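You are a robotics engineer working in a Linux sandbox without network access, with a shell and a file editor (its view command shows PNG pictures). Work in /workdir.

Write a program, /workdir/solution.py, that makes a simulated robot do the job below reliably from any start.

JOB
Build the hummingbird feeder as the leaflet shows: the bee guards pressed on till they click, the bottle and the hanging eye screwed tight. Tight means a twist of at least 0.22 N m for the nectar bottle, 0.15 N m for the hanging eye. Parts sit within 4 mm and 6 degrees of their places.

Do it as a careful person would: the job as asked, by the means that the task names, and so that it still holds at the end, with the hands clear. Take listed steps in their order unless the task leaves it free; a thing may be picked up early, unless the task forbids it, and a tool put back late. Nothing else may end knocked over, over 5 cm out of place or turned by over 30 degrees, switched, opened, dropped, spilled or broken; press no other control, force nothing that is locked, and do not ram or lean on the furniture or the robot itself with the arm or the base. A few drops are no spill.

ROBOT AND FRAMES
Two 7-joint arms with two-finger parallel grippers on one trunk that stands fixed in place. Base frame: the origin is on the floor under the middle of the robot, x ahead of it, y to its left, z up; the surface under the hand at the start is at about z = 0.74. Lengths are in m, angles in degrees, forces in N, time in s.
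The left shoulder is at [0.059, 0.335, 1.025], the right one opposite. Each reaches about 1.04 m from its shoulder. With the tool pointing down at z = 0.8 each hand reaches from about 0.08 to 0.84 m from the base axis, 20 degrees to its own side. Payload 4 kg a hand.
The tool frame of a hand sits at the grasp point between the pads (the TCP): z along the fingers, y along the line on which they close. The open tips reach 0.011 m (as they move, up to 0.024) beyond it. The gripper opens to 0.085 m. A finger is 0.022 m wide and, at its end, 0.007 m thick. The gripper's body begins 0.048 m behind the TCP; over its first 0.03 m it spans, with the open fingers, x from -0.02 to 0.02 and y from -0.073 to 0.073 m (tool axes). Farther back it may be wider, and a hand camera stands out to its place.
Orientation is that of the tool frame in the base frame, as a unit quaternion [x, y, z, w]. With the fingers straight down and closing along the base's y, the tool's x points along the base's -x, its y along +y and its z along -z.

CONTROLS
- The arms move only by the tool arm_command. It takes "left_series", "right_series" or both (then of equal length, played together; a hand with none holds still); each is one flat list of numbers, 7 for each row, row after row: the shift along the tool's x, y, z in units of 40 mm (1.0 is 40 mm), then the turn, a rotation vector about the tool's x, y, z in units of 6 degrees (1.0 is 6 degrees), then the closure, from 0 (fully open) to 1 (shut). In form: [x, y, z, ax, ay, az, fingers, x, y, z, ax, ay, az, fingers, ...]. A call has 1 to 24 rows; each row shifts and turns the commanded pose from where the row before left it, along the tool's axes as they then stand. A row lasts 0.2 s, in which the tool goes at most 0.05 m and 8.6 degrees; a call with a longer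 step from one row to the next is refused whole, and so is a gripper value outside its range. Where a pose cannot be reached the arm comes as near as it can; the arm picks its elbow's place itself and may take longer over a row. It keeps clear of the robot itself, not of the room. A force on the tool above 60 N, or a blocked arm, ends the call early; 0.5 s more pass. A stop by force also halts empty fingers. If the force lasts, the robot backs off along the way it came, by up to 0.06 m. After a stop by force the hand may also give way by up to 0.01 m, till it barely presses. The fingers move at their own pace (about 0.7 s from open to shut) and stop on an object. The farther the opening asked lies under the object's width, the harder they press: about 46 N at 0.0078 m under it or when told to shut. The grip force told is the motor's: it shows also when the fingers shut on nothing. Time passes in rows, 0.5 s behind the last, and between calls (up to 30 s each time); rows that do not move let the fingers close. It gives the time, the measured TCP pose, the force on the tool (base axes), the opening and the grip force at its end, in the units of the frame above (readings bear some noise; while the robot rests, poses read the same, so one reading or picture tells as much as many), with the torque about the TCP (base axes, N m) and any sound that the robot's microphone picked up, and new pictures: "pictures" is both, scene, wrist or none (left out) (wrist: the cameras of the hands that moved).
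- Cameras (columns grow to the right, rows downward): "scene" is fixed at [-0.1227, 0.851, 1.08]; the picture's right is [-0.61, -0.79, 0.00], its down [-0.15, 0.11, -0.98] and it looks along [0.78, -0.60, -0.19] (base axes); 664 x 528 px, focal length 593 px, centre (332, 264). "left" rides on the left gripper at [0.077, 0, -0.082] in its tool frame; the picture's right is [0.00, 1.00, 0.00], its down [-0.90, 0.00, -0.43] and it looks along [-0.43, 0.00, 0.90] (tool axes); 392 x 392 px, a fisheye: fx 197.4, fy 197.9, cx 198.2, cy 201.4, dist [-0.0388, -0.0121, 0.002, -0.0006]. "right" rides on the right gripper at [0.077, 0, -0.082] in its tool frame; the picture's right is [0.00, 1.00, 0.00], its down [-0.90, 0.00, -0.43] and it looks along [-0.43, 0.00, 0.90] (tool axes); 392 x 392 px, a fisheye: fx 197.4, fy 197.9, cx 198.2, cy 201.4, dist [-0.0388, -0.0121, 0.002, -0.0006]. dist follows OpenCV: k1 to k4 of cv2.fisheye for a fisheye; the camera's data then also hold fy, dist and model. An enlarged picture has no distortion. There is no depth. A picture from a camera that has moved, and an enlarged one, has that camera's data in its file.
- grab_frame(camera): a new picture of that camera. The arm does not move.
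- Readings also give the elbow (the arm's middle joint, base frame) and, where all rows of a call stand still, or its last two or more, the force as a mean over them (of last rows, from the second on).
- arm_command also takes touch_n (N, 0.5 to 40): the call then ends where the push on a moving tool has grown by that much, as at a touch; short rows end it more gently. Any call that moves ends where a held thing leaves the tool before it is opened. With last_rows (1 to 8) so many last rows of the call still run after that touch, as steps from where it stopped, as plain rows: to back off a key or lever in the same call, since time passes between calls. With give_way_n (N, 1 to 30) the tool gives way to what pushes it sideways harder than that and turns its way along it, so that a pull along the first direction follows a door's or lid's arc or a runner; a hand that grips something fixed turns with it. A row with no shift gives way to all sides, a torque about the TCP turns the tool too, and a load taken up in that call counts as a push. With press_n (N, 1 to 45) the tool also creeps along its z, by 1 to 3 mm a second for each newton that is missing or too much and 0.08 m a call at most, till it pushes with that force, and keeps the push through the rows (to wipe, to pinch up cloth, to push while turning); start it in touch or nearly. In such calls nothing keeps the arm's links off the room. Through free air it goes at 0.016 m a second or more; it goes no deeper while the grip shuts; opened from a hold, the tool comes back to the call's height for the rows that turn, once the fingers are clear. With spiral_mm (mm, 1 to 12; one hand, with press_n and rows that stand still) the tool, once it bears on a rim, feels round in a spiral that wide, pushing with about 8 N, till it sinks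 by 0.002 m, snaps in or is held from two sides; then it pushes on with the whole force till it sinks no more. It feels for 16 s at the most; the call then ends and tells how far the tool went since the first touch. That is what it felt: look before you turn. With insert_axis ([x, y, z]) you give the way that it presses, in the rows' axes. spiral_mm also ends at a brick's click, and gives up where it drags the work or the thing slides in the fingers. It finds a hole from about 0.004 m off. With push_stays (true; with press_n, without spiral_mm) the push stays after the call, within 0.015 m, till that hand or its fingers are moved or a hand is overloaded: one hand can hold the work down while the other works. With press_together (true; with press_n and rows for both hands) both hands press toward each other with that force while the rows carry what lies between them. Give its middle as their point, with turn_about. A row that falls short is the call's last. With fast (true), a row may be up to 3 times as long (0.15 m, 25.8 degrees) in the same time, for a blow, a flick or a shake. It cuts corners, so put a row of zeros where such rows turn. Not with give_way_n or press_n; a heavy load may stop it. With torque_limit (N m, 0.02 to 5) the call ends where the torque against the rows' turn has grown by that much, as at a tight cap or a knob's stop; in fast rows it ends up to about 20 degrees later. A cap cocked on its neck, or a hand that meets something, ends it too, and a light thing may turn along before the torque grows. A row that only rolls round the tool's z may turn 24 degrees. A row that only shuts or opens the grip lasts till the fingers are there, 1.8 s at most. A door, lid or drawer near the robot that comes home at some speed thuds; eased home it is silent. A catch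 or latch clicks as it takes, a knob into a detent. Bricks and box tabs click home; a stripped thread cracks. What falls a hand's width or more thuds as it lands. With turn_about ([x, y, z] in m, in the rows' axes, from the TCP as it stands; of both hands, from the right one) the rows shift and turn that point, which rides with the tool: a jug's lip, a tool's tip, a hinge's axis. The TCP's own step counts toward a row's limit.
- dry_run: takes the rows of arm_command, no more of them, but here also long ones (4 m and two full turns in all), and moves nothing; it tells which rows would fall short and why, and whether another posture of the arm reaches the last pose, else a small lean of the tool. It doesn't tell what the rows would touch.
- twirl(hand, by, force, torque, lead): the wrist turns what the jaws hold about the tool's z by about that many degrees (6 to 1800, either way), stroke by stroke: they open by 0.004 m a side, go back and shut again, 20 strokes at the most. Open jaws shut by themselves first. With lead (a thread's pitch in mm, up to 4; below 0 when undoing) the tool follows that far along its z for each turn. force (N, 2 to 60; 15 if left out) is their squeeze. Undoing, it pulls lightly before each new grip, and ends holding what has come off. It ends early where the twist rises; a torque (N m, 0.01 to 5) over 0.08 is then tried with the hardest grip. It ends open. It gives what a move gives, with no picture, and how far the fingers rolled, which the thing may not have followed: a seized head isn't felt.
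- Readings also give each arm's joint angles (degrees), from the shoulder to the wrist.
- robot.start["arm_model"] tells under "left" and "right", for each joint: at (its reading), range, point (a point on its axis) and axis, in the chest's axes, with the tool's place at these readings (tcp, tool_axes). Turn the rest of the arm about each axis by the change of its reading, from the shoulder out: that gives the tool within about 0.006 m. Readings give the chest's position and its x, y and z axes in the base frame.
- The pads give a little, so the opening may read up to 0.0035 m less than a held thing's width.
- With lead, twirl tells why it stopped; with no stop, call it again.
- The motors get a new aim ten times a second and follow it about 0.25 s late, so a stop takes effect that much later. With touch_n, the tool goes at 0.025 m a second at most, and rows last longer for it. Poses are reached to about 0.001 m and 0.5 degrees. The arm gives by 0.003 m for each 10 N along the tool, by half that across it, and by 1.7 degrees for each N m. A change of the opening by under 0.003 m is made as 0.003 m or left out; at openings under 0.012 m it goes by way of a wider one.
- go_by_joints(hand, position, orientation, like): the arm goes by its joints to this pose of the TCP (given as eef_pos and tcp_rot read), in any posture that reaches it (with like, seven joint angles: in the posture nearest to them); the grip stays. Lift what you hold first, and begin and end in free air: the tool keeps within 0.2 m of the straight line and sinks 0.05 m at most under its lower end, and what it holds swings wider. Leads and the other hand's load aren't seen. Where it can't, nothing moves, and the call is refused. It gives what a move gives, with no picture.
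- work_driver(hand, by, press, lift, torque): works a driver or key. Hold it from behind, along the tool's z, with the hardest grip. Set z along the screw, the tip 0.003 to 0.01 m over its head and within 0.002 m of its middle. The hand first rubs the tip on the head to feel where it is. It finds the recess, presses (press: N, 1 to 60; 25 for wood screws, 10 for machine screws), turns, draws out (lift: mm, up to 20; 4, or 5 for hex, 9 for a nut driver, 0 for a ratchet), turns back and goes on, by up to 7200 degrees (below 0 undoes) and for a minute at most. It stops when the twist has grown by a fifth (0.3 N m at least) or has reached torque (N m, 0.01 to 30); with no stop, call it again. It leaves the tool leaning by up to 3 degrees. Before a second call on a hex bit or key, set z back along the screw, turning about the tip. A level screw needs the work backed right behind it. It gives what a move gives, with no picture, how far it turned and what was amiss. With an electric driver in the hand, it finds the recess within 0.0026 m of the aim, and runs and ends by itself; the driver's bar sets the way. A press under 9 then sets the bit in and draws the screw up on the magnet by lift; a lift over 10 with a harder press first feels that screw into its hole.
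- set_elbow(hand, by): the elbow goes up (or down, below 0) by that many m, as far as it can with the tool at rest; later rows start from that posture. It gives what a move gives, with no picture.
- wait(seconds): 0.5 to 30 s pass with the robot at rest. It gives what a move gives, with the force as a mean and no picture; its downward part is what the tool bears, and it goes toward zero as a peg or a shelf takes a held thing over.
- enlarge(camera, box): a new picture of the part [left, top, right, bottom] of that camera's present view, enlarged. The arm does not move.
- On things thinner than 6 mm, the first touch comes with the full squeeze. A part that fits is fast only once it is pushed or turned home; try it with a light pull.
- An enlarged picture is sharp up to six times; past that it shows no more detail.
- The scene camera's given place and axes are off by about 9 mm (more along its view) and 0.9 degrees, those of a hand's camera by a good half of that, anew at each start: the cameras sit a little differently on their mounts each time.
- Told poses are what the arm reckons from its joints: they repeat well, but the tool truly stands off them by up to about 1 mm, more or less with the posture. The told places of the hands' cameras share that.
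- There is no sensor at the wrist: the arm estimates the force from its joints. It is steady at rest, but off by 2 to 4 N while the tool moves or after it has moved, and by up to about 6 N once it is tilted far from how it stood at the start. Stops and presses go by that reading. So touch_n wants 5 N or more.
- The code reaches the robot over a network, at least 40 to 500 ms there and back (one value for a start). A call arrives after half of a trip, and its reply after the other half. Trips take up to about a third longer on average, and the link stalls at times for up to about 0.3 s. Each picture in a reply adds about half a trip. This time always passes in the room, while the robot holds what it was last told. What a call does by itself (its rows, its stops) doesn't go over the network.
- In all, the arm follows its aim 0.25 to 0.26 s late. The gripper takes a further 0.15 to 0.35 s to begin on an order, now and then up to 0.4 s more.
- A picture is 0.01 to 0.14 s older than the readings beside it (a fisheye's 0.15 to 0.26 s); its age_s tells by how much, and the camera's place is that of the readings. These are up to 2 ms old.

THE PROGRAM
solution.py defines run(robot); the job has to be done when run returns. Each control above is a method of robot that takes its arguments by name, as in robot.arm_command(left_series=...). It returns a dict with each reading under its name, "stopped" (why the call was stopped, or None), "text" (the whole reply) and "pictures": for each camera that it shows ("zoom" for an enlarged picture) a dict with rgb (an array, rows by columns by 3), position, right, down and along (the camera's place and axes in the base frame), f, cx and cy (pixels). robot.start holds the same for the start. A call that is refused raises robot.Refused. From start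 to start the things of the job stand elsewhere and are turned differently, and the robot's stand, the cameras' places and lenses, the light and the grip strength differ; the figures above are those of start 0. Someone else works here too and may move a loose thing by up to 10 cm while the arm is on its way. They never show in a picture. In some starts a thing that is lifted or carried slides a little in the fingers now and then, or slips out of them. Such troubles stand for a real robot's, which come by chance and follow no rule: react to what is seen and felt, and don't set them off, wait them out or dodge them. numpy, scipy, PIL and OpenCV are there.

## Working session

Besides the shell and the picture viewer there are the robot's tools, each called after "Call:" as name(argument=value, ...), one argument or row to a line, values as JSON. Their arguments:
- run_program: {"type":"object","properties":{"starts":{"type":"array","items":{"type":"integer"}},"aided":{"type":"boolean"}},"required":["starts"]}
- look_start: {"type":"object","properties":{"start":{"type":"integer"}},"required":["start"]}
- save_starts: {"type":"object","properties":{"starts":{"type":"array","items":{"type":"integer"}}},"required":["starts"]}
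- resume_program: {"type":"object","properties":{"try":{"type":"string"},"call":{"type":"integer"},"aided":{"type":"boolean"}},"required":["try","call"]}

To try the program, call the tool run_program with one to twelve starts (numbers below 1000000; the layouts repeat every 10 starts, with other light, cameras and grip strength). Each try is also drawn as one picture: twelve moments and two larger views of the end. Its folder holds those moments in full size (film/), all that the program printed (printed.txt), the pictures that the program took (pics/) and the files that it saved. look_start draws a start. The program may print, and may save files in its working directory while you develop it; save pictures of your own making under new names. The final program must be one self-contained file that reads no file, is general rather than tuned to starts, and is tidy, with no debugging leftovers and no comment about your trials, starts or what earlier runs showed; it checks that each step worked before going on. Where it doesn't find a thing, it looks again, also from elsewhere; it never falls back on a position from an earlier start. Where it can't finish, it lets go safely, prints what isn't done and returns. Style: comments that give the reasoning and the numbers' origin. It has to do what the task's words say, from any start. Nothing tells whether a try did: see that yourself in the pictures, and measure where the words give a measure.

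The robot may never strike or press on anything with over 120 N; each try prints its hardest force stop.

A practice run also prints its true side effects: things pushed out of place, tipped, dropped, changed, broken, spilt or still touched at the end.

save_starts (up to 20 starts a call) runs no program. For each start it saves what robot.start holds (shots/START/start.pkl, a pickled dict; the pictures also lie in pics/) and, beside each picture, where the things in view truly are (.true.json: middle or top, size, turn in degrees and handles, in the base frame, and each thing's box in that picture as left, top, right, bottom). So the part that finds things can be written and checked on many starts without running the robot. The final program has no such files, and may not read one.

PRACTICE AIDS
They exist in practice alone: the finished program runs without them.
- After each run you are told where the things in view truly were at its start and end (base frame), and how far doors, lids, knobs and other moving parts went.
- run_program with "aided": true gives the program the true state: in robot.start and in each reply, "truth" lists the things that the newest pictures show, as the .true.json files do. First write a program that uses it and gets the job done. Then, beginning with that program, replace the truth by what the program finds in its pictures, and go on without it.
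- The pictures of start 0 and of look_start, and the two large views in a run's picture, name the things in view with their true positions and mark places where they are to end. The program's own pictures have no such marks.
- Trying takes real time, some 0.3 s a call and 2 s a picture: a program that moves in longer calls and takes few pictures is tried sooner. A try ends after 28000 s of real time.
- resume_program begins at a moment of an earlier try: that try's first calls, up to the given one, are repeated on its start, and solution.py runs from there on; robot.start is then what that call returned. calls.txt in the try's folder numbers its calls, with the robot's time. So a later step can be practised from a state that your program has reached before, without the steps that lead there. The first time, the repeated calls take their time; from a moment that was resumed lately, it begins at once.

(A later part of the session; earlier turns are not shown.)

Call:
run_program(
  starts=[120,121,122,123,124,125,126,127,128,129],
)

```text
start 120: the program ran to its end; ended at 169 s after 156 calls; force stops 0; side effects: none; picture: runs/025_start120/film.png
truly, at the start (base frame, m): feeder base middle [0.72, 0.257, 0.767], turned 91.0 degrees; perch ring middle [0.74, 0.492, 0.747], turned -136.0 degrees; gasket middle [0.534, 0.274, 0.743], turned 100.0 degrees; feeder flower middle [0.585, 0.01, 0.747], turned 26.0 degrees; feeder flower middle [0.715, -0.046, 0.747], turned 58.0 degrees; feeder flower middle [0.66, -0.252, 0.747], turned 138.0 degrees; feeder flower middle [0.551, -0.096, 0.747], turned 89.0 degrees; feeder flower middle [0.691, -0.178, 0.747], turned -15.0 degrees; ant moat middle [0.706, 0.077, 0.75], turned -106.0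 degrees; bee guard middle [0.521, -0.144, 0.747], turned -50.0 degrees; bee guard middle [0.51, 0.224, 0.747], turned 60.0 degrees; bee guard middle [0.817, -0.051, 0.747], turned 140.0 degrees; bee guard middle [0.763, -0.11, 0.747], turned 180.0 degrees; bee guard middle [0.497, 0.055, 0.747], turned -147.0 degrees; nectar bottle middle [0.58, 0.196, 0.769], turned -86.0 degrees; hanging eye middle [0.636, -0.054, 0.748], turned -54.0 degrees
truly, at the end (base frame, m): feeder base middle [0.691, 0.117, 0.767], turned 60.0 degrees; perch ring middle [0.656, 0.515, 0.747], turned -156.0 degrees; gasket middle [0.534, 0.274, 0.743], turned 100.0 degrees; feeder flower middle [0.585, 0.01, 0.747], turned 26.0 degrees; feeder flower middle [0.715, -0.046, 0.747], turned 58.0 degrees; feeder flower middle [0.66, -0.252, 0.747], turned 138.0 degrees; feeder flower middle [0.551, -0.096, 0.747], turned 89.0 degrees; feeder flower middle [0.691, -0.178, 0.747], turned -15.0 degrees; ant moat middle [0.698, 0.018, 0.75], turned -97.0 degrees; bee guard middle [0.521, -0.144, 0.747], turned -50.0 degrees; bee guard middle [0.51, 0.224, 0.747], turned 60.0 degrees; bee guard middle [0.763, -0.11, 0.747], turned 180.0 degrees; bee guard middle [0.497, 0.055, 0.747], turned -147.0 degrees; nectar bottle middle [0.565, 0.694, 0.812], turned -60.0 degrees; hanging eye middle [0.636, -0.054, 0.748], turned -54.0 degrees
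perch ring: the feeder is not where it was
perch ring: a part that is in the way cannot be moved
perch ring: a part that is in the way cannot be moved
perch ring: a part that is in the way cannot be moved
perch ring: a part that is in the way cannot be moved
perch ring: a part that is in the way cannot be moved
perch ring: a part that is in the way cannot be moved
perch ring: a part that is in the way cannot be moved
perch ring: a part that is in the way cannot be moved
perch ring: a part that is in the way cannot be moved
perch ring: a part that is in the way cannot be moved
perch ring: a part that is in the way cannot be moved
Not done: perch ring, gasket, flower, bee guard, nectar bottle, ant moat, hanging eye

start 121: the program ran to its end; ended at 826 s after 596 calls; force stops 0; side effects: none; picture: runs/025_start121/film.png
truly, at the start (base frame, m): feeder base middle [0.626, 0.237, 0.767], turned -2.0 degrees; perch ring middle [0.687, 0.497, 0.747], turned 41.0 degrees; gasket middle [0.59, 0.118, 0.743], turned -75.0 degrees; feeder flower middle [0.703, 0.107, 0.747], turned -171.0 degrees; feeder flower middle [0.547, -0.004, 0.747], turned -20.0 degrees; feeder flower middle [0.615, -0.274, 0.747], turned 170.0 degrees; feeder flower middle [0.709, -0.27, 0.747], turned -161.0 degrees; feeder flower middle [0.563, -0.123, 0.747], turned 166.0 degrees; ant moat middle [0.703, -0.202, 0.75], turned -178.0 degrees; bee guard middle [0.641, -0.226, 0.747], turned -74.0 degrees; bee guard middle [0.723, -0.077, 0.747], turned 175.0 degrees; bee guard middle [0.813, 0.177, 0.747], turned -59.0 degrees; bee guard middle [0.716, -0.139, 0.747], turned 88.0 degrees; bee guard middle [0.761, -0.083, 0.747], turned -113.0 degrees; nectar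 bottle middle [0.843, 0.014, 0.769], turned -118.0 degrees; hanging eye middle [0.611, 0.003, 0.748], turned 84.0 degrees
truly, at the end (base frame, m): feeder base middle [0.633, 0.237, 0.767], turned -51.0 degrees; perch ring middle [0.634, 0.236, 0.755], turned -51.0 degrees; gasket middle [0.632, 0.237, 0.773], turned -118.0 degrees; feeder flower middle [0.65, 0.193, 0.777], turned 165.0 degrees; feeder flower middle [0.645, 0.281, 0.777], turned -123.0 degrees; feeder flower middle [0.597, 0.208, 0.777], turned -123.0 degrees; feeder flower middle [0.678, 0.239, 0.777], turned 93.0 degrees; feeder flower middle [0.594, 0.262, 0.777], turned 165.0 degrees; ant moat middle [0.633, 0.237, 0.901], turned 172.0 degrees; bee guard middle [0.594, 0.262, 0.792], turned -117.0 degrees; bee guard middle [0.679, 0.239, 0.792], turned 123.0 degrees; bee guard middle [0.649, 0.194, 0.792], turned -129.0 degrees; bee guard middle [0.597, 0.208, 0.792], turned 47.0 degrees; bee guard middle [0.645, 0.281, 0.792], turned 177.0 degrees; nectar bottle middle [0.633, 0.237, 0.848], turned 0.0 degrees; hanging eye middle [0.633, 0.237, 0.933], turned 14.0 degrees
The feeder is built.

start 122: the program ran to its end; ended at 809 s after 584 calls; force stops 0; side effects: none; picture: runs/025_start122/film.png
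truly, at the start (base frame, m): feeder base middle [0.749, 0.257, 0.767], turned 78.0 degrees; perch ring middle [0.663, 0.594, 0.747], turned -72.0 degrees; gasket middle [0.531, 0.283, 0.743], turned 111.0 degrees; feeder flower middle [0.618, -0.018, 0.747], turned -31.0 degrees; feeder flower middle [0.668, 0.135, 0.747], turned -19.0 degrees; feeder flower middle [0.54, -0.031, 0.747], turned -40.0 degrees; feeder flower middle [0.892, 0.005, 0.747], turned -42.0 degrees; feeder flower middle [0.672, -0.077, 0.747], turned 163.0 degrees; ant moat middle [0.73, -0.224, 0.75], turned -21.0 degrees; bee guard middle [0.503, 0.147, 0.747], turned 48.0 degrees; bee guard middle [0.541, 0.144, 0.747], turned -100.0 degrees; bee guard middle [0.726, -0.067, 0.747], turned -117.0 degrees; bee guard middle [0.792, 0.054, 0.747], turned 92.0 degrees; bee guard middle [0.583, -0.212, 0.747], turned -7.0 degrees; nectar bottle middle [0.607, 0.267, 0.769], turned -86.0 degrees; hanging eye middle [0.637, -0.259, 0.748], turned 25.0 degrees
truly, at the end (base frame, m): feeder base middle [0.716, 0.259, 0.767], turned 15.0 degrees; perch ring middle [0.716, 0.261, 0.755], turned -126.0 degrees; gasket middle [0.716, 0.259, 0.773], turned 119.0 degrees; feeder flower middle [0.762, 0.257, 0.777], turned 16.0 degrees; feeder flower middle [0.729, 0.215, 0.777], turned -129.0 degrees; feeder flower middle [0.678, 0.234, 0.777], turned -128.0 degrees; feeder flower middle [0.732, 0.303, 0.777], turned -128.0 degrees; feeder flower middle [0.68, 0.288, 0.777], turned 160.0 degrees; ant moat middle [0.716, 0.26, 0.901], turned -51.0 degrees; bee guard middle [0.678, 0.234, 0.792], turned -19.0 degrees; bee guard middle [0.728, 0.215, 0.792], turned -175.0 degrees; bee guard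 middle [0.762, 0.257, 0.792], turned 169.0 degrees; bee guard middle [0.68, 0.288, 0.792], turned 17.0 degrees; bee guard middle [0.732, 0.302, 0.792], turned -35.0 degrees; nectar bottle middle [0.716, 0.259, 0.848], turned 155.0 degrees; hanging eye middle [0.716, 0.259, 0.933], turned -26.0 degrees
The feeder is built.

start 123: the program ran to its end; ended at 935 s after 679 calls; force stops 0; side effects: none; picture: runs/025_start123/film.png
truly, at the start (base frame, m): feeder base middle [0.748, 0.214, 0.767], turned 87.0 degrees; perch ring middle [0.608, 0.479, 0.747], turned 81.0 degrees; gasket middle [0.595, 0.206, 0.743], turned 160.0 degrees; feeder flower middle [0.562, 0.268, 0.747], turned -116.0 degrees; feeder flower middle [0.739, -0.105, 0.747], turned 84.0 degrees; feeder flower middle [0.635, 0.1, 0.747], turned 102.0 degrees; feeder flower middle [0.518, -0.289, 0.747], turned -133.0 degrees; feeder flower middle [0.795, -0.204, 0.747], turned -172.0 degrees; ant moat middle [0.562, 0.09, 0.75], turned -48.0 degrees; bee guard middle [0.476, 0.326, 0.747], turned -58.0 degrees; bee guard middle [0.529, -0.105, 0.747], turned 63.0 degrees; bee guard middle [0.729, -0.156, 0.747], turned 90.0 degrees; bee guard middle [0.604, -0.186, 0.747], turned 173.0 degrees; bee guard middle [0.6, -0.254, 0.747], turned 95.0 degrees; nectar bottle middle [0.769, 0.032, 0.769], turned 71.0 degrees; hanging eye middle [0.672, -0.126, 0.748], turned 82.0 degrees
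truly, at the end (base frame, m): feeder base middle [0.705, 0.224, 0.767], turned 32.0 degrees; perch ring middle [0.703, 0.223, 0.755], turned -112.0 degrees; gasket middle [0.704, 0.224, 0.773], turned -17.0 degrees; feeder flower middle [0.708, 0.269, 0.777], turned 176.0 degrees; feeder flower middle [0.729, 0.184, 0.777], turned 104.0 degrees; feeder flower middle [0.662, 0.241, 0.777], turned 176.0 degrees; feeder flower middle [0.675, 0.188, 0.777], turned 176.0 degrees; feeder flower middle [0.749, 0.234, 0.777], turned 31.0 degrees; ant moat middle [0.704, 0.223, 0.901], turned -93.0 degrees; bee guard middle [0.675, 0.189, 0.792], turned -113.0 degrees; bee guard middle [0.75, 0.234, 0.792], turned 6.0 degrees; bee guard middle [0.662, 0.241, 0.792], turned 31.0 degrees; bee guard middle [0.729, 0.184, 0.792], turned 128.0 degrees; bee guard middle [0.708, 0.27, 0.792], turned 81.0 degrees; nectar bottle middle [0.705, 0.224, 0.848], turned -21.0 degrees; hanging eye middle [0.705, 0.224, 0.933], turned 161.0 degrees
perch ring: the fingers met something on their way to the perch ring
flower: the flower is not where it was seen
The feeder is built.

start 124: the program ran to its end; ended at 810 s after 600 calls; force stops 0; side effects: none; picture: runs/025_start124/film.png
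truly, at the start (base frame, m): feeder base middle [0.756, 0.242, 0.767], turned 43.0 degrees; perch ring middle [0.704, 0.548, 0.747], turned -25.0 degrees; gasket middle [0.503, 0.443, 0.743], turned 20.0 degrees; feeder flower middle [0.518, -0.117, 0.747], turned -110.0 degrees; feeder flower middle [0.535, 0.248, 0.747], turned -134.0 degrees; feeder flower middle [0.746, 0.083, 0.747], turned -112.0 degrees; feeder flower middle [0.609, 0.059, 0.747], turned 142.0 degrees; feeder flower middle [0.689, 0.009, 0.747], turned 64.0 degrees; ant moat middle [0.652, -0.075, 0.75], turned -63.0 degrees; bee guard middle [0.596, 0.227, 0.747], turned 136.0 degrees; bee guard middle [0.688, 0.078, 0.747], turned 162.0 degrees; bee guard middle [0.719, -0.069, 0.747], turned 5.0 degrees; bee guard middle [0.865, -0.049, 0.747], turned -87.0 degrees; bee guard middle [0.787, -0.055, 0.747], turned 29.0 degrees; nectar bottle middle [0.484, 0.154, 0.769], turned 6.0 degrees; hanging eye middle [0.545, 0.025, 0.748], turned 69.0 degrees
truly, at the end (base frame, m): feeder base middle [0.713, 0.24, 0.767], turned -17.0 degrees; perch ring middle [0.713, 0.239, 0.755], turned -89.0 degrees; gasket middle [0.712, 0.24, 0.773], turned 31.0 degrees; feeder flower middle [0.668, 0.239, 0.777], turned -89.0 degrees; feeder flower middle [0.749, 0.268, 0.777], turned 127.0 degrees; feeder flower middle [0.751, 0.213, 0.777], turned -88.0 degrees; feeder flower middle [0.7, 0.196, 0.777], turned 55.0 degrees; feeder flower middle [0.698, 0.283, 0.777], turned -17.0 degrees; ant moat middle [0.712, 0.241, 0.901], turned -99.0 degrees; bee guard middle [0.751, 0.214, 0.792], turned 133.0 degrees; bee guard middle [0.75, 0.268, 0.792], turned 128.0 degrees; bee guard middle [0.698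, 0.284, 0.792], turned -31.0 degrees; bee guard middle [0.7, 0.196, 0.792], turned -126.0 degrees; bee guard middle [0.667, 0.239, 0.792], turned 1.0 degrees; nectar bottle middle [0.713, 0.24, 0.848], turned -115.0 degrees; hanging eye middle [0.713, 0.24, 0.933], turned 158.0 degrees
The feeder is built.

start 125: the program ran to its end; ended at 633 s after 445 calls; force stops 0; side effects: none; picture: runs/025_start125/film.png
truly, at the start (base frame, m): feeder base middle [0.686, 0.282, 0.767], turned -66.0 degrees; perch ring middle [0.702, 0.535, 0.747], turned -28.0 degrees; gasket middle [0.533, 0.35, 0.743], turned -172.0 degrees; feeder flower middle [0.537, 0.188, 0.747], turned -174.0 degrees; feeder flower middle [0.505, 0.281, 0.747], turned 6.0 degrees; feeder flower middle [0.57, -0.253, 0.747], turned -72.0 degrees; feeder flower middle [0.684, -0.283, 0.747], turned -26.0 degrees; feeder flower middle [0.574, 0.073, 0.747], turned -89.0 degrees; ant moat middle [0.543, -0.153, 0.75], turned 108.0 degrees; bee guard middle [0.798, 0.122, 0.747], turned 131.0 degrees; bee guard middle [0.601, -0.093, 0.747], turned 39.0 degrees; bee guard middle [0.674, -0.014, 0.747], turned 41.0 degrees; bee guard middle [0.725, -0.126, 0.747], turned 147.0 degrees; bee guard middle [0.508, -0.299, 0.747], turned -51.0 degrees; nectar bottle middle [0.693, 0.093, 0.769], turned -33.0 degrees; hanging eye middle [0.831, -0.112, 0.748], turned 10.0 degrees
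truly, at the end (base frame, m): feeder base middle [0.683, 0.228, 0.767], turned -65.0 degrees; perch ring middle [0.683, 0.227, 0.755], turned -66.0 degrees; gasket middle [0.683, 0.229, 0.773], turned -175.0 degrees; feeder flower middle [0.727, 0.22, 0.777], turned 150.0 degrees; feeder flower middle [0.688, 0.183, 0.777], turned -67.0 degrees; feeder flower middle [0.651, 0.262, 0.777], turned -65.0 degrees; feeder flower middle [0.705, 0.268, 0.777], turned -66.0 degrees; feeder flower middle [0.641, 0.209, 0.777], turned -66.0 degrees; ant moat middle [0.543, -0.153, 0.75], turned 108.0 degrees; bee guard middle [0.641, 0.209, 0.792], turned 135.0 degrees; bee guard middle [0.728, 0.219, 0.792], turned 27.0 degrees; bee guard middle [0.674, -0.014, 0.747], turned 41.0 degrees; bee guard middle [0.652, 0.262, 0.792], turned 166.0 degrees; bee guard middle [0.705, 0.268, 0.792], turned -32.0 degrees; nectar bottle middle [0.656, 0.035, 0.769], turned -123.0 degrees; hanging eye middle [0.831, -0.112, 0.748], turned 10.0 degrees
bee guard: a part that is in the way cannot be moved
bee guard: a part that is in the way cannot be moved
bee guard: a part that is in the way cannot be moved
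bee guard: a part that is in the way cannot be moved
bee guard: a part that is in the way cannot be moved
bee guard: a part that is in the way cannot be moved
bee guard: a part that is in the way cannot be moved
bee guard: a part that is in the way cannot be moved
bee guard: a part that is in the way cannot be moved
bee guard: a part that is in the way cannot be moved
bee guard: a part that is in the way cannot be moved
bee guard: a part that is in the way cannot be moved
Not done: bee guard, nectar bottle, ant moat, hanging eye

start 126: the program ran to its end; ended at 999 s after 747 calls; force stops 0; side effects: none; picture: runs/025_start126/film.png
truly, at the start (base frame, m): feeder base middle [0.672, 0.134, 0.767], turned 6.0 degrees; perch ring middle [0.702, 0.499, 0.747], turned 91.0 degrees; gasket middle [0.546, 0.281, 0.743], turned 102.0 degrees; feeder flower middle [0.532, -0.21, 0.747], turned 173.0 degrees; feeder flower middle [0.627, -0.385, 0.747], turned -6.0 degrees; feeder flower middle [0.769, -0.172, 0.747], turned -109.0 degrees; feeder flower middle [0.553, -0.312, 0.747], turned 106.0 degrees; feeder flower middle [0.933, -0.194, 0.747], turned -164.0 degrees; ant moat middle [0.537, 0.053, 0.75], turned -64.0 degrees; bee guard middle [0.705, -0.228, 0.747], turned -26.0 degrees; bee guard middle [0.561, -0.136, 0.747], turned -78.0 degrees; bee guard middle [0.693, 0.021, 0.747], turned -164.0 degrees; bee guard middle [0.657, -0.014, 0.747], turned -151.0 degrees; bee guard middle [0.658, -0.233, 0.747], turned 136.0 degrees; nectar bottle middle [0.528, -0.04, 0.769], turned -174.0 degrees; hanging eye middle [0.751, -0.073, 0.748], turned 42.0 degrees
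truly, at the end (base frame, m): feeder base middle [0.68, 0.134, 0.767], turned -52.0 degrees; perch ring middle [0.679, 0.133, 0.755], turned -51.0 degrees; gasket middle [0.68, 0.134, 0.773], turned -76.0 degrees; feeder flower middle [0.692, 0.178, 0.777], turned 165.0 degrees; feeder flower middle [0.725, 0.136, 0.777], turned -124.0 degrees; feeder flower middle [0.641, 0.159, 0.777], turned -123.0 degrees; feeder flower middle [0.696, 0.09, 0.777], turned 91.0 degrees; feeder flower middle [0.643, 0.105, 0.777], turned 93.0 degrees; ant moat middle [0.68, 0.135, 0.901], turned -122.0 degrees; bee guard middle [0.644, 0.106, 0.792], turned -77.0 degrees; bee guard middle [0.692, 0.178, 0.792], turned -146.0 degrees; bee guard middle [0.696, 0.091, 0.792], turned 126.0 degrees; bee guard middle [0.726, 0.136, 0.792], turned 142.0 degrees; bee guard middle [0.642, 0.16, 0.792], turned 81.0 degrees; nectar bottle middle [0.68, 0.134, 0.848], turned -86.0 degrees; hanging eye middle [0.68, 0.134, 0.933], turned -17.0 degrees
feeder base: the left camera could not be checked
flower: stopped in row 6 (right hand): the held thing left the tool; the commanded pose is now the measured one
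hanging eye: stopped in row 7 (left hand): the held thing left the tool; the commanded pose is now the measured one
hanging eye: stopped in row 5 (left hand): the held thing left the tool; the commanded pose is now the measured one
The feeder is built.

start 127: the program ran to its end; ended at 900 s after 672 calls; force stops 0; side effects: none; picture: runs/025_start127/film.png
truly, at the start (base frame, m): feeder base middle [0.749, 0.142, 0.767], turned 24.0 degrees; perch ring middle [0.686, 0.417, 0.747], turned -15.0 degrees; gasket middle [0.57, 0.147, 0.743], turned -119.0 degrees; feeder flower middle [0.602, 0.064, 0.747], turned 132.0 degrees; feeder flower middle [0.53, 0.071, 0.747], turned 110.0 degrees; feeder flower middle [0.823, -0.001, 0.747], turned -113.0 degrees; feeder flower middle [0.65, -0.276, 0.747], turned -7.0 degrees; feeder flower middle [0.591, -0.18, 0.747], turned -66.0 degrees; ant moat middle [0.659, -0.1, 0.75], turned 74.0 degrees; bee guard middle [0.595, 0.244, 0.747], turned -83.0 degrees; bee guard middle [0.581, -0.033, 0.747], turned 135.0 degrees; bee guard middle [0.546, -0.077, 0.747], turned -171.0 degrees; bee guard middle [0.72, -0.078, 0.747], turned 132.0 degrees; bee guard middle [0.656, -0.201, 0.747], turned -143.0 degrees; nectar bottle middle [0.764, -0.29, 0.769], turned 107.0 degrees; hanging eye middle [0.718, -0.001, 0.748], turned 26.0 degrees
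truly, at the end (base frame, m): feeder base middle [0.686, 0.151, 0.767], turned -45.0 degrees; perch ring middle [0.687, 0.151, 0.755], turned -43.0 degrees; gasket middle [0.686, 0.151, 0.773], turned -138.0 degrees; feeder flower middle [0.707, 0.11, 0.777], turned 100.0 degrees; feeder flower middle [0.644, 0.171, 0.777], turned 99.0 degrees; feeder flower middle [0.731, 0.159, 0.777], turned 100.0 degrees; feeder flower middle [0.654, 0.118, 0.777], turned -117.0 degrees; feeder flower middle [0.692, 0.197, 0.777], turned -117.0 degrees; ant moat middle [0.686, 0.151, 0.901], turned 11.0 degrees; bee guard middle [0.706, 0.11, 0.792], turned -144.0 degrees; bee guard middle [0.731, 0.158, 0.792], turned 72.0 degrees; bee guard middle [0.693, 0.196, 0.792], turned 155.0 degrees; bee guard middle [0.645, 0.172, 0.792], turned 83.0 degrees; bee guard middle [0.653, 0.118, 0.792], turned 177.0 degrees; nectar bottle middle [0.686, 0.151, 0.848], turned -169.0 degrees; hanging eye middle [0.685, 0.151, 0.933], turned 61.0 degrees
bee guard: the fingers missed the bee guard
hanging eye: stopped in row 7 (left hand): the held thing left the tool; the commanded pose is now the measured one
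The feeder is built.

start 128: the program ran to its end; ended at 950 s after 647 calls; force stops 0; side effects: none; picture: runs/025_start128/film.png
truly, at the start (base frame, m): feeder base middle [0.714, 0.18, 0.767], turned -113.0 degrees; perch ring middle [0.716, 0.415, 0.747], turned -4.0 degrees; gasket middle [0.554, 0.389, 0.743], turned 96.0 degrees; feeder flower middle [0.762, -0.166, 0.747], turned 100.0 degrees; feeder flower middle [0.568, 0.052, 0.747], turned 164.0 degrees; feeder flower middle [0.541, 0.12, 0.747], turned 1.0 degrees; feeder flower middle [0.875, -0.25, 0.747], turned -42.0 degrees; feeder flower middle [0.653, -0.414, 0.747], turned -107.0 degrees; ant moat middle [0.583, -0.166, 0.75], turned 41.0 degrees; bee guard middle [0.717, -0.246, 0.747], turned -147.0 degrees; bee guard middle [0.637, -0.262, 0.747], turned 65.0 degrees; bee guard middle [0.814, -0.325, 0.747], turned 173.0 degrees; bee guard middle [0.505, -0.211, 0.747], turned 68.0 degrees; bee guard middle [0.559, -0.297, 0.747], turned 92.0 degrees; nectar bottle middle [0.751, -0.004, 0.769], turned -42.0 degrees; hanging eye middle [0.689, -0.167, 0.748], turned -79.0 degrees
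truly, at the end (base frame, m): feeder base middle [0.693, 0.18, 0.767], turned 178.0 degrees; perch ring middle [0.693, 0.18, 0.755], turned -110.0 degrees; gasket middle [0.692, 0.18, 0.773], turned 83.0 degrees; feeder flower middle [0.649, 0.195, 0.777], turned 106.0 degrees; feeder flower middle [0.694, 0.226, 0.777], turned 107.0 degrees; feeder flower middle [0.719, 0.142, 0.777], turned -37.0 degrees; feeder flower middle [0.664, 0.144, 0.777], turned -37.0 degrees; feeder flower middle [0.736, 0.193, 0.777], turned 178.0 degrees; ant moat middle [0.693, 0.18, 0.901], turned 30.0 degrees; bee guard middle [0.65, 0.195, 0.792], turned 165.0 degrees; bee guard middle [0.694, 0.226, 0.792], turned 24.0 degrees; bee guard middle [0.665, 0.143, 0.792], turned 118.0 degrees; bee guard middle [0.719, 0.142, 0.792], turned 44.0 degrees; bee guard middle [0.737, 0.193, 0.792], turned 83.0 degrees; nectar bottle middle [0.693, 0.18, 0.848], turned -147.0 degrees; hanging eye middle [0.693, 0.18, 0.933], turned -100.0 degrees
nectar bottle: the left hand fell short
The feeder is built.

start 129: the program ran to its end; ended at 792 s after 584 calls; force stops 0; side effects: none; picture: runs/025_start129/film.png
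truly, at the start (base frame, m): feeder base middle [0.69, 0.2, 0.767], turned -90.0 degrees; perch ring middle [0.743, 0.448, 0.747], turned 51.0 degrees; gasket middle [0.53, 0.447, 0.743], turned -104.0 degrees; feeder flower middle [0.522, 0.115, 0.747], turned -104.0 degrees; feeder flower middle [0.57, -0.306, 0.747], turned 89.0 degrees; feeder flower middle [0.848, -0.001, 0.747], turned -114.0 degrees; feeder flower middle [0.693, -0.205, 0.747], turned -10.0 degrees; feeder flower middle [0.566, -0.074, 0.747], turned 84.0 degrees; ant moat middle [0.528, 0.202, 0.75], turned 23.0 degrees; bee guard middle [0.663, -0.094, 0.747], turned 50.0 degrees; bee guard middle [0.826, 0.151, 0.747], turned -96.0 degrees; bee guard middle [0.589, 0.047, 0.747], turned 92.0 degrees; bee guard middle [0.566, 0.087, 0.747], turned -174.0 degrees; bee guard middle [0.576, 0.002, 0.747], turned -103.0 degrees; nectar bottle middle [0.726, 0.041, 0.769], turned 20.0 degrees; hanging eye middle [0.506, -0.038, 0.748], turned 137.0 degrees
truly, at the end (base frame, m): feeder base middle [0.7, 0.192, 0.767], turned -157.0 degrees; perch ring middle [0.698, 0.192, 0.755], turned -12.0 degrees; gasket middle [0.7, 0.192, 0.773], turned 76.0 degrees; feeder flower middle [0.682, 0.234, 0.777], turned -156.0 degrees; feeder flower middle [0.739, 0.169, 0.777], turned 131.0 degrees; feeder flower middle [0.654, 0.188, 0.777], turned -85.0 degrees; feeder flower middle [0.735, 0.223, 0.777], turned -85.0 degrees; feeder flower middle [0.69, 0.147, 0.777], turned 59.0 degrees; ant moat middle [0.699, 0.192, 0.901], turned -36.0 degrees; bee guard middle [0.689, 0.147, 0.792], turned -52.0 degrees; bee guard middle [0.654, 0.188, 0.792], turned 179.0 degrees; bee guard middle [0.739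, 0.168, 0.792], turned -10.0 degrees; bee guard middle [0.682, 0.234, 0.792], turned 113.0 degrees; bee guard middle [0.734, 0.222, 0.792], turned -161.0 degrees; nectar bottle middle [0.7, 0.192, 0.848], turned 6.0 degrees; hanging eye middle [0.7, 0.192, 0.933], turned 98.0 degrees
perch ring: the fingers met something on their way to the perch ring
The feeder is built.
```

```bash
cd /workdir; grep -c BUG runs/025_start*/log.txt; cat dev/lg.sh; grep -n -v "^#" runs/025_start120/log.txt | grep -v "calibrate" | cut -c1-220 | head -60
```

```text
runs/025_start120/log.txt:0
runs/025_start121/log.txt:0
runs/025_start122/log.txt:0
runs/025_start123/log.txt:0
runs/025_start124/log.txt:0
runs/025_start125/log.txt:0
runs/025_start126/log.txt:0
runs/025_start127/log.txt:0
runs/025_start128/log.txt:0
runs/025_start129/log.txt:0
#!/bin/bash
# lg.sh run start from to : log lines between call numbers
awk -v a=$3 -v b=$4 '{ if (match($0,/^#[0-9]+/)) n=substr($0,2,RLENGTH-1)+0; else if (match($0,/fit@[0-9]+/)) n=substr($0,RSTART+4,RLENGTH-4)+0; if (n>=a && n<=b) print }' /workdir/runs/$1_start$2/log.txt | sed -E 's/ q=[-0-9,]+//; s/fit_[a-z]+>//; s/step>//; s/put_on>//; s/screw_on>//; s/fetch>//; s/>travel>go>glide/>GO/; s/ T=[-0-9.]+,[-0-9.]+,/ Tz=/; s/ oT=[-0-9.]+,[-0-9.]+,/ oTz=/' | cut -c1-${5:-200}
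34:   MOUNT right 0.79,4.59,-6.09,0.47,0.13,-0.12 gains 0.88,0.85,0.81
64:   MOUNT left -7.53,-0.31,12.45,0.00,-0.22,-0.13 gains 0.71,0.73,0.73
65:   PARTS 16 rin(739,493) bot(581,196/90) gua(511,225) gas(534,275) moa(706,78) eye(637,-53/105) gua(522,-143) gua(498,55) flo(715,-44) flo(586,11) flo(551,-95) gua(817,-49) gua(763,-108) flo(692,-176) flo(660,-251)
66:=== fit_ring after call 51 at 60 s
67:   plan l nectar bottle at 581,196,769 style=(45, 0, 1) side=-86 cost=4.53 -> table 565,695,740
70:   fit@56 confirm BOTTLE s=0.68 n=187 c=580.1,195.7,769.0 lean=90 yaw=94.0 moved=-0.6,0.2,0.0 fish
71:   fit@56 identify BOTTLE s=0.68 n=187 c=580.1,195.7,769.0 lean=90 yaw=94.0 moved=76.8,-72.2,0.0 fish
72:   fit@56 identify CAP s=0.00 n=71 c=581.8,197.4,855.0 lean=0 yaw=0.0 moved=0.8,-1.1,0.0 fish
73:   plan l nectar bottle at 580,196,769 style=(45, 0, 1) side=-86 cost=4.13 -> table 565,695,740
82:   plan l perch ring at 739,493,746 style=(0, 0, 0) side=80 cost=0.65 -> seat 719,259,748
84:   fit@69 identify RING s=0.85 n=336 c=739.9,492.2,746.5 lean=0 yaw=-10.3 moved=0.5,-0.6,0.0 fish
85:   plan l perch ring at 740,492,746 style=(0, 0, 0) side=80 cost=0.25 -> seat 719,259,748
89:   fit@74 locate BASE s=0.21 n=89 c=719.5,248.6,767.0 lean=0 yaw=-14.8 moved=0.8,-10.4,0.0 fish
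91:   fit@77 locate BASE s=0.07 n=37 c=669.1,217.8,767.0 lean=0 yaw=-44.2 moved=-49.6,-41.3,0.0
92:   fit@78 locate BASE s=0.04 n=126 c=712.0,249.5,767.0 lean=0 yaw=-18.1 moved=-6.7,-9.5,0.0
93:!!! [109] perch ring: the feeder is not where it was
101:   fit@88 locate BASE s=0.03 n=329 c=719.1,257.0,767.0 lean=0 yaw=26.5 moved=0.4,-2.0,0.0
103:   fit@91 locate BASE s=0.84 n=106 c=690.5,117.1,767.0 lean=0 yaw=-31.9 moved=-28.2,-141.9,0.0
104:   fit@92 locate BASE s=0.63 n=250 c=691.3,117.3,767.0 lean=0 yaw=-30.5 moved=0.7,0.2,0.0
105:   PARTS 16 rin(655,515) bot(565,695) gua(511,225) gas(534,275) moa(706,78) eye(637,-53/105) gua(522,-143) gua(498,55) flo(715,-44) flo(586,11) flo(551,-95) gua(817,-49) gua(763,-108) flo(692,-176) flo(660,-251)
106:=== fit_ring after call 94 at 125 s
107:!!! [125] perch ring: a part that is in the way cannot be moved
110:   fit@98 locate BASE s=0.83 n=112 c=691.5,118.2,767.0 lean=0 yaw=-9.5 moved=0.3,0.9,0.0 fish
111:   PARTS 16 rin(655,515) bot(565,695) gua(511,225) gas(534,275) moa(706,78) eye(637,-53/105) gua(522,-143) gua(498,55) flo(715,-44) flo(586,11) flo(551,-95) gua(817,-49) gua(763,-108) flo(692,-176) flo(660,-251)
112:=== fit_ring after call 100 at 129 s
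113:!!! [129] perch ring: a part that is in the way cannot be moved
116:   fit@104 locate BASE s=0.77 n=98 c=691.0,119.2,767.0 lean=0 yaw=-27.4 moved=-0.6,1.0,0.0 fish
117:   PARTS 16 rin(657,518) bot(565,695) gua(511,225) gas(534,275) moa(706,78) eye(637,-53/105) gua(522,-143) gua(498,55) flo(715,-44) flo(586,11) flo(551,-95) gua(817,-49) gua(763,-108) flo(692,-176) flo(660,-251)
118:=== fit_ring after call 106 at 133 s
119:!!! [133] perch ring: a part that is in the way cannot be moved
122:   fit@110 locate BASE s=0.82 n=105 c=690.5,119.5,767.0 lean=0 yaw=-29.0 moved=-0.5,0.3,0.0 fish
123:   PARTS 16 rin(657,518) bot(565,695) gua(511,225) gas(534,275) moa(706,78) eye(637,-53/105) gua(522,-143) gua(498,55) flo(715,-44) flo(586,11) flo(551,-95) gua(817,-49) gua(763,-108) flo(692,-176) flo(660,-251)
124:=== fit_ring after call 112 at 137 s
125:!!! [137] perch ring: a part that is in the way cannot be moved
128:   fit@116 locate BASE s=0.83 n=86 c=690.7,119.8,767.0 lean=0 yaw=-27.8 moved=0.2,0.2,0.0 fish
129:   PARTS 16 rin(657,518) bot(565,695) gua(511,225) gas(534,275) moa(706,78) eye(637,-53/105) gua(522,-143) gua(498,55) flo(715,-44) flo(586,11) flo(551,-95) gua(817,-49) gua(763,-108) flo(692,-176) flo(660,-251)
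130:=== fit_ring after call 118 at 140 s
131:!!! [140] perch ring: a part that is in the way cannot be moved
134:   fit@122 locate BASE s=0.81 n=74 c=690.7,119.0,767.0 lean=0 yaw=-29.7 moved=0.1,-0.8,0.0 fish
135:   PARTS 16 rin(657,518) bot(565,695) gua(511,225) gas(534,275) moa(706,78) eye(637,-53/105) gua(522,-143) gua(498,55) flo(715,-44) flo(586,11) flo(551,-95) gua(817,-49) gua(763,-108) flo(692,-176) flo(660,-251)
136:=== fit_ring after call 124 at 143 s
137:!!! [143] perch ring: a part that is in the way cannot be moved
140:   PARTS 16 rin(657,518) bot(565,695) gua(511,225) gas(534,275) moa(706,78) eye(637,-53/105) gua(522,-143) gua(498,55) flo(715,-44) flo(586,11) flo(551,-95) gua(817,-49) gua(763,-108) flo(692,-176) flo(660,-251)
141:=== fit_ring after call 129 at 147 s
142:!!! [147] perch ring: a part that is in the way cannot be moved
145:   PARTS 16 rin(657,518) bot(565,695) gua(511,225) gas(534,275) moa(706,78) eye(637,-53/105) gua(522,-143) gua(498,55) flo(715,-44) flo(586,11) flo(551,-95) gua(817,-49) gua(763,-108) flo(692,-176) flo(660,-251)
146:=== fit_ring after call 134 at 151 s
147:!!! [151] perch ring: a part that is in the way cannot be moved
150:   PARTS 16 rin(657,518) bot(565,695) gua(511,225) gas(534,275) moa(706,78) eye(637,-53/105) gua(522,-143) gua(498,55) flo(715,-44) flo(586,11) flo(551,-95) gua(817,-49) gua(763,-108) flo(692,-176) flo(660,-251)
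151:=== fit_ring after call 139 at 155 s
152:!!! [155] perch ring: a part that is in the way cannot be moved
155:   PARTS 16 rin(657,518) bot(565,695) gua(511,225) gas(534,275) moa(706,78) eye(637,-53/105) gua(522,-143) gua(498,55) flo(715,-44) flo(586,11) flo(551,-95) gua(817,-49) gua(763,-108) flo(692,-176) flo(660,-251)
156:=== fit_ring after call 144 at 158 s
157:!!! [158] perch ring: a part that is in the way cannot be moved
160:   PARTS 16 rin(657,518) bot(565,695) gua(511,225) gas(534,275) moa(706,78) eye(637,-53/105) gua(522,-143) gua(498,55) flo(715,-44) flo(586,11) flo(551,-95) gua(817,-49) gua(763,-108) flo(692,-176) flo(660,-251)
161:=== fit_ring after call 149 at 161 s
162:!!! [161] perch ring: a part that is in the way cannot be moved
165:   PARTS 16 rin(657,518) bot(565,695) gua(511,225) gas(534,275) moa(706,78) eye(637,-53/105) gua(522,-143) gua(498,55) flo(715,-44) flo(586,11) flo(551,-95) gua(817,-49) gua(763,-108) flo(692,-176) flo(660,-251)
167:!!! [169] Not done: perch ring, gasket, flower, bee guard, nectar bottle, ant moat, hanging eye
```

View /workdir/runs/025_start120/film.png

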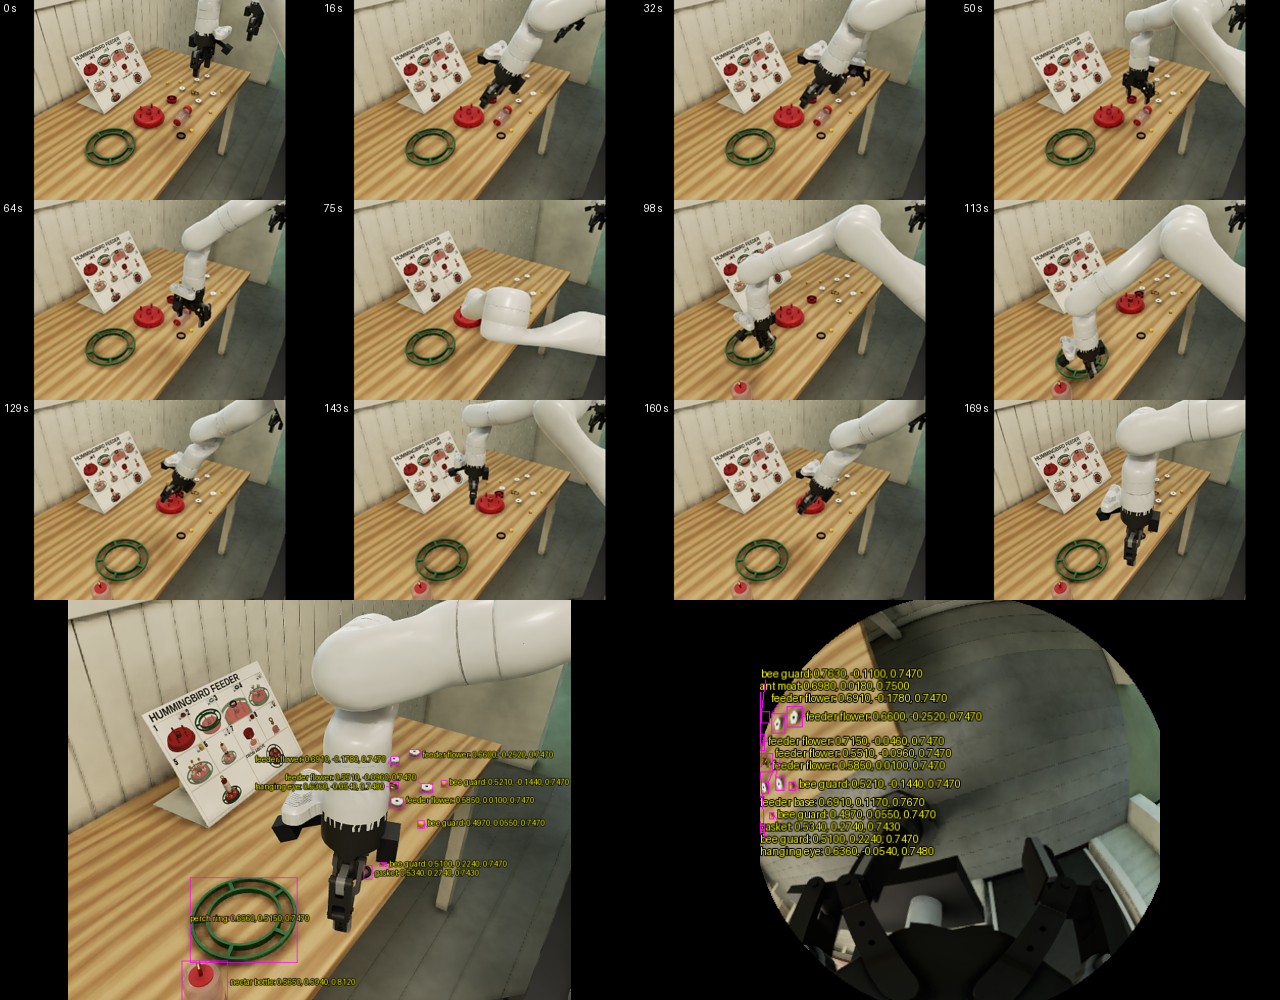

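```bash
cd /workdir; dev/lg.sh 025 120 64 92 230
```

```text
#64 [91] make_room>relocate>set_down>let_go>grip l n=1 p=567.1,691.5,824.2 yaw=-60 tilt=-45.3 F=2.1,-1.3,0.7 Tz=0.29 w=79.6 gf=0  
#65 [92] make_room>relocate>set_down>let_go>glide l n=3 p=593.5,646.6,875.4 yaw=-60 tilt=-45.3 F=2.0,-0.2,0.9 Tz=0.35 w=79.6 gf=0  
   plan l perch ring at 739,493,746 style=(0, 0, 0) side=80 cost=0.65 -> seat 719,259,748
#67 [98] take>GO l n=22 p=643.3,510.8,827.9 yaw=80 tilt=0.1 F=-0.6,0.2,0.5 Tz=0.07 w=21.8 gf=0  
   fit@69 identify RING s=0.85 n=336 c=739.9,492.2,746.5 lean=0 yaw=-10.3 moved=0.5,-0.6,0.0 fish
   plan l perch ring at 740,492,746 style=(0, 0, 0) side=80 cost=0.25 -> seat 719,259,748
#70 [102] take>pick_up>close>feel l n=13 p=643.6,509.6,767.4 yaw=80 tilt=-0.5 F=-0.5,0.9,0.6 Tz=0.15 w=21.8 gf=0  
#71 [103] take>pick_up>close>grip l n=1 p=643.6,509.7,767.4 yaw=80 tilt=-0.5 F=-0.5,1.0,0.6 Tz=0.16 w=7.4 gf=33  
#73 [106] line_up>GO l n=13 p=686.7,351.7,830.2 yaw=19 tilt=-0.7 F=0.5,0.2,-0.1 Tz=0.19 w=8.6 gf=34  
   fit@74 locate BASE s=0.21 n=89 c=719.5,248.6,767.0 lean=0 yaw=-14.8 moved=0.8,-10.4,0.0 fish
#76 [109] line_up>track>go>glide l n=7 p=685.6,261.6,959.5 yaw=-7 tilt=25.0 F=-0.4,-0.2,0.0 Tz=-0.03 w=8.6 gf=34  
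   fit@77 locate BASE s=0.07 n=37 c=669.1,217.8,767.0 lean=0 yaw=-44.2 moved=-49.6,-41.3,0.0
   fit@78 locate BASE s=0.04 n=126 c=712.0,249.5,767.0 lean=0 yaw=-18.1 moved=-6.7,-9.5,0.0
!!! [109] perch ring: the feeder is not where it was
#80 [112] recover>free>set_down>GO l n=13 p=569.9,563.9,782.1 yaw=60 tilt=-0.1 F=-0.1,0.3,0.7 Tz=0.14 w=8.2 gf=34  
#81 [114] recover>free>set_down>feel l n=5 p=571.1,564.3,767.1 yaw=60 tilt=-0.4 F=-2.2,-0.7,5.8 Tz=0.20 w=7.4 gf=34  
#82 [115] recover>free>set_down>let_go>relax l n=1 p=571.3,564.4,767.1 yaw=60 tilt=-0.7 F=-0.1,-0.9,0.9 Tz=0.14 w=7.4 gf=34  
#83 [116] recover>free>set_down>let_go>grip l n=1 p=571.0,564.4,767.1 yaw=60 tilt=-0.8 F=0.0,-0.7,-0.3 Tz=0.14 w=22.2 gf=0  
#84 [117] recover>free>set_down>let_go>glide l n=2 p=571.6,564.4,807.8 yaw=60 tilt=-0.8 F=-0.7,0.7,0.1 Tz=0.03 w=22.2 gf=0  
#86 [120] recover>overlook>GO l n=11 p=658.5,243.8,931.7 yaw=33 tilt=24.9 F=0.0,-0.6,0.1 Tz=0.16 w=22.2 gf=0  
#87 [122] recover>overlook>grip l n=1 p=658.5,243.7,931.9 yaw=33 tilt=24.9 F=0.1,-0.6,0.1 Tz=0.16 w=85.0 gf=0  
   fit@88 locate BASE s=0.03 n=329 c=719.1,257.0,767.0 lean=0 yaw=26.5 moved=0.4,-2.0,0.0
#90 [125] recover>overlook>track>go>glide l n=9 p=623.2,269.6,936.9 yaw=-7 tilt=45.0 F=-0.9,-0.6,-0.3 Tz=0.11 w=85.0 gf=0  
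   fit@91 locate BASE s=0.84 n=106 c=690.5,117.1,767.0 lean=0 yaw=-31.9 moved=-28.2,-141.9,0.0
   fit@92 locate BASE s=0.63 n=250 c=691.3,117.3,767.0 lean=0 yaw=-30.5 moved=0.7,0.2,0.0
   PARTS 16 rin(655,515) bot(565,695) gua(511,225) gas(534,275) moa(706,78) eye(637,-53/105) gua(522,-143) gua(498,55) flo(715,-44) flo(586,11) flo(551,-95) gua(817,-49) gua(763,-108) flo(692,-176) flo(660,-251)
=== fit_ring after call 94 at 125 s
!!! [125] perch ring: a part that is in the way cannot be moved
```

```bash
cd /workdir; cat dev/rf.py | head -40; ls runs/025_start120/pics | sed -n 1,200p | tr '\n' ' ' | cut -c1-1500
```

```text
"""Replay tools for the fits of real runs."""
import sys,glob,json,pickle,os,time
from PIL import Image
exec(''.join(open(f).read() for f in sorted(glob.glob('/workdir/src/[1234]_*.py'))))
def records(run,start):
    out=[]
    with open(f'/workdir/runs/{run}_start{start}/fits.pkl','rb') as f:
        while True:
            try: r=pickle.load(f)
            except Exception: break
            r['dir']=f'/workdir/runs/{run}_start{start}';r['start']=start;out.append(r)
    return out
@lru_cache
def index(d):
    calls=[int(l.split()[0]) for l in open(d+'/calls.txt') if l.split()[-1] in ('enlarge','grab_frame')]
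    files=sorted((x for x in glob.glob(d+'/pics/*.png') if '/000_' not in x),key=lambda x:int(os.path.basename(x).split('_')[0]))
    if len(calls)>len(files):
        files=files[1:]; calls=calls[-len(files):]; calls=[c-calls[0]+2 for c in calls]
    return dict(zip(calls,files))
def picture(d,n):
    f=index(d)[n]
    j=json.load(open(f[:-4]+'.json'));j['rgb']=np.array(Image.open(f).convert('RGB'))
    for k in ('position','right','down','along'): j[k]=np.array(j[k])
    return j
def view_of(r,hidden=True):
    v=View(picture(r['dir'],r['n']),Pose(*r['tool']),r['opening'],np.zeros(6),r.get('gains',1))
    v.eye,v.axes=r['eye'],r['axes']
    if hidden and r['hidden'] is not None:
        v.hidden=np.unpackbits(r['hidden'])[:v.size[0]*v.size[1]].reshape(v.size[::-1]).astype(np.uint8)
    return v
def draw(v,items,k=1.5,text=''):
    im=cv2.resize(v.picture['rgb'],None,fx=k,fy=k,interpolation=cv2.INTER_CUBIC)
    hid=cv2.resize(v.hidden,im.shape[1::-1],interpolation=cv2.INTER_NEAREST)
    cs,_=cv2.findContours(hid,cv2.RETR_LIST,cv2.CHAIN_APPROX_NONE);cv2.drawContours(im,cs,-1,(255,0,255),1)
    for shape,pose in items:
        for c in outline(v,shape,pose,4.0):
            off,w=find_edges(v,c,2.0)
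            for u,o,ww in zip(c.pixels,off,w):
                col=(0,255,255) if abs(o)<1.5 and ww>0.5 else (0,0,255) if ww<0.5 else (255,128,0)
                cv2.circle(im,tuple(int(x) for x in (u+0.5)*k*16-8),14,col,-1,cv2.LINE_AA,4)
000_left.json 000_left.png 000_right.json 000_right.png 000_scene.json 000_scene.png 005_left.json 005_left.png 006_zoom.json 006_zoom.png 007_zoom.json 007_zoom.png 008_zoom.json 008_zoom.png 009_zoom.json 009_zoom.png 010_left.json 010_left.png 011_right.json 011_right.png 012_zoom.json 012_zoom.png 013_zoom.json 013_zoom.png 014_zoom.json 014_zoom.png 015_zoom.json 015_zoom.png 016_right.json 016_right.png 017_zoom.json 017_zoom.png 021_zoom.json 021_zoom.png 024_zoom.json 024_zoom.png 029_zoom.json 029_zoom.png 032_zoom.json 032_zoom.png 038_zoom.json 038_zoom.png 039_zoom.json 039_zoom.png 040_zoom.json 040_zoom.png 041_zoom.json 041_zoom.png 042_left.json 042_left.png 043_zoom.json 043_zoom.png 047_zoom.json 047_zoom.png 050_zoom.json 050_zoom.png 055_zoom.json 055_zoom.png 058_zoom.json 058_zoom.png 064_left.json 064_left.png 065_left.json 065_left.png 081_left.json 081_left.png 082_left.json 082_left.png 088_left.json 088_left.png 091_zoom.json 091_zoom.png 092_zoom.json 092_zoom.png 104_zoom.json 104_zoom.png 107_zoom.json 107_zoom.png 108_zoom.json 108_zoom.png 109_zoom.json 109_zoom.png 110_left.json 110_left.png 115_left.json 115_left.png 116_zoom.json 116_zoom.png 117_left.json 117_left.png 121_left.json 121_left.png 122_zoom.json 122_zoom.png 123_left.json 123_left.png 128_left.json 128_left.png 129_zoom.json 129_zoom.png 130_left.json 130_left.png 134_left.json 134_left.png 135_zoom.json 135_zoom.png 136_left.json 136_left.png 140_left.json 140_left.png 141_zoo
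```

```bash
cd /workdir; export OMP_NUM_THREADS=1 OPENBLAS_NUM_THREADS=1; python3 - <<'EOF'
from PIL import Image
d='runs/025_start120/pics/'
fs=['064_left','081_left','088_left','091_zoom','092_zoom','107_zoom']
im=Image.new('RGB',(1500,1000))
for i,f in enumerate(fs):
    im.paste(Image.open(d+f+'.png').convert('RGB').resize((500,500)),(i%3*500,i//3*500))
im.save('/tmp/m1.png')
EOF
ls runs/025_start120/film; grep -n "^7[0-9]\|^ *7[0-9] " runs/025_start120/calls.txt | head -12
```

```text
00_0s.png
01_16s.png
02_32s.png
03_50s.png
04_64s.png
05_75s.png
06_98s.png
07_113s.png
08_129s.png
09_143s.png
10_160s.png
11_169s.png
70:70 101.8 s arm_command
71:71 103.2 s arm_command
72:72 103.3 s dry_run
73:73 106.5 s arm_command
74:74 106.6 s grab_frame
75:75 106.9 s dry_run
76:76 108.9 s arm_command
77:77 108.9 s enlarge
78:78 109.1 s enlarge
79:79 109.3 s dry_run
```

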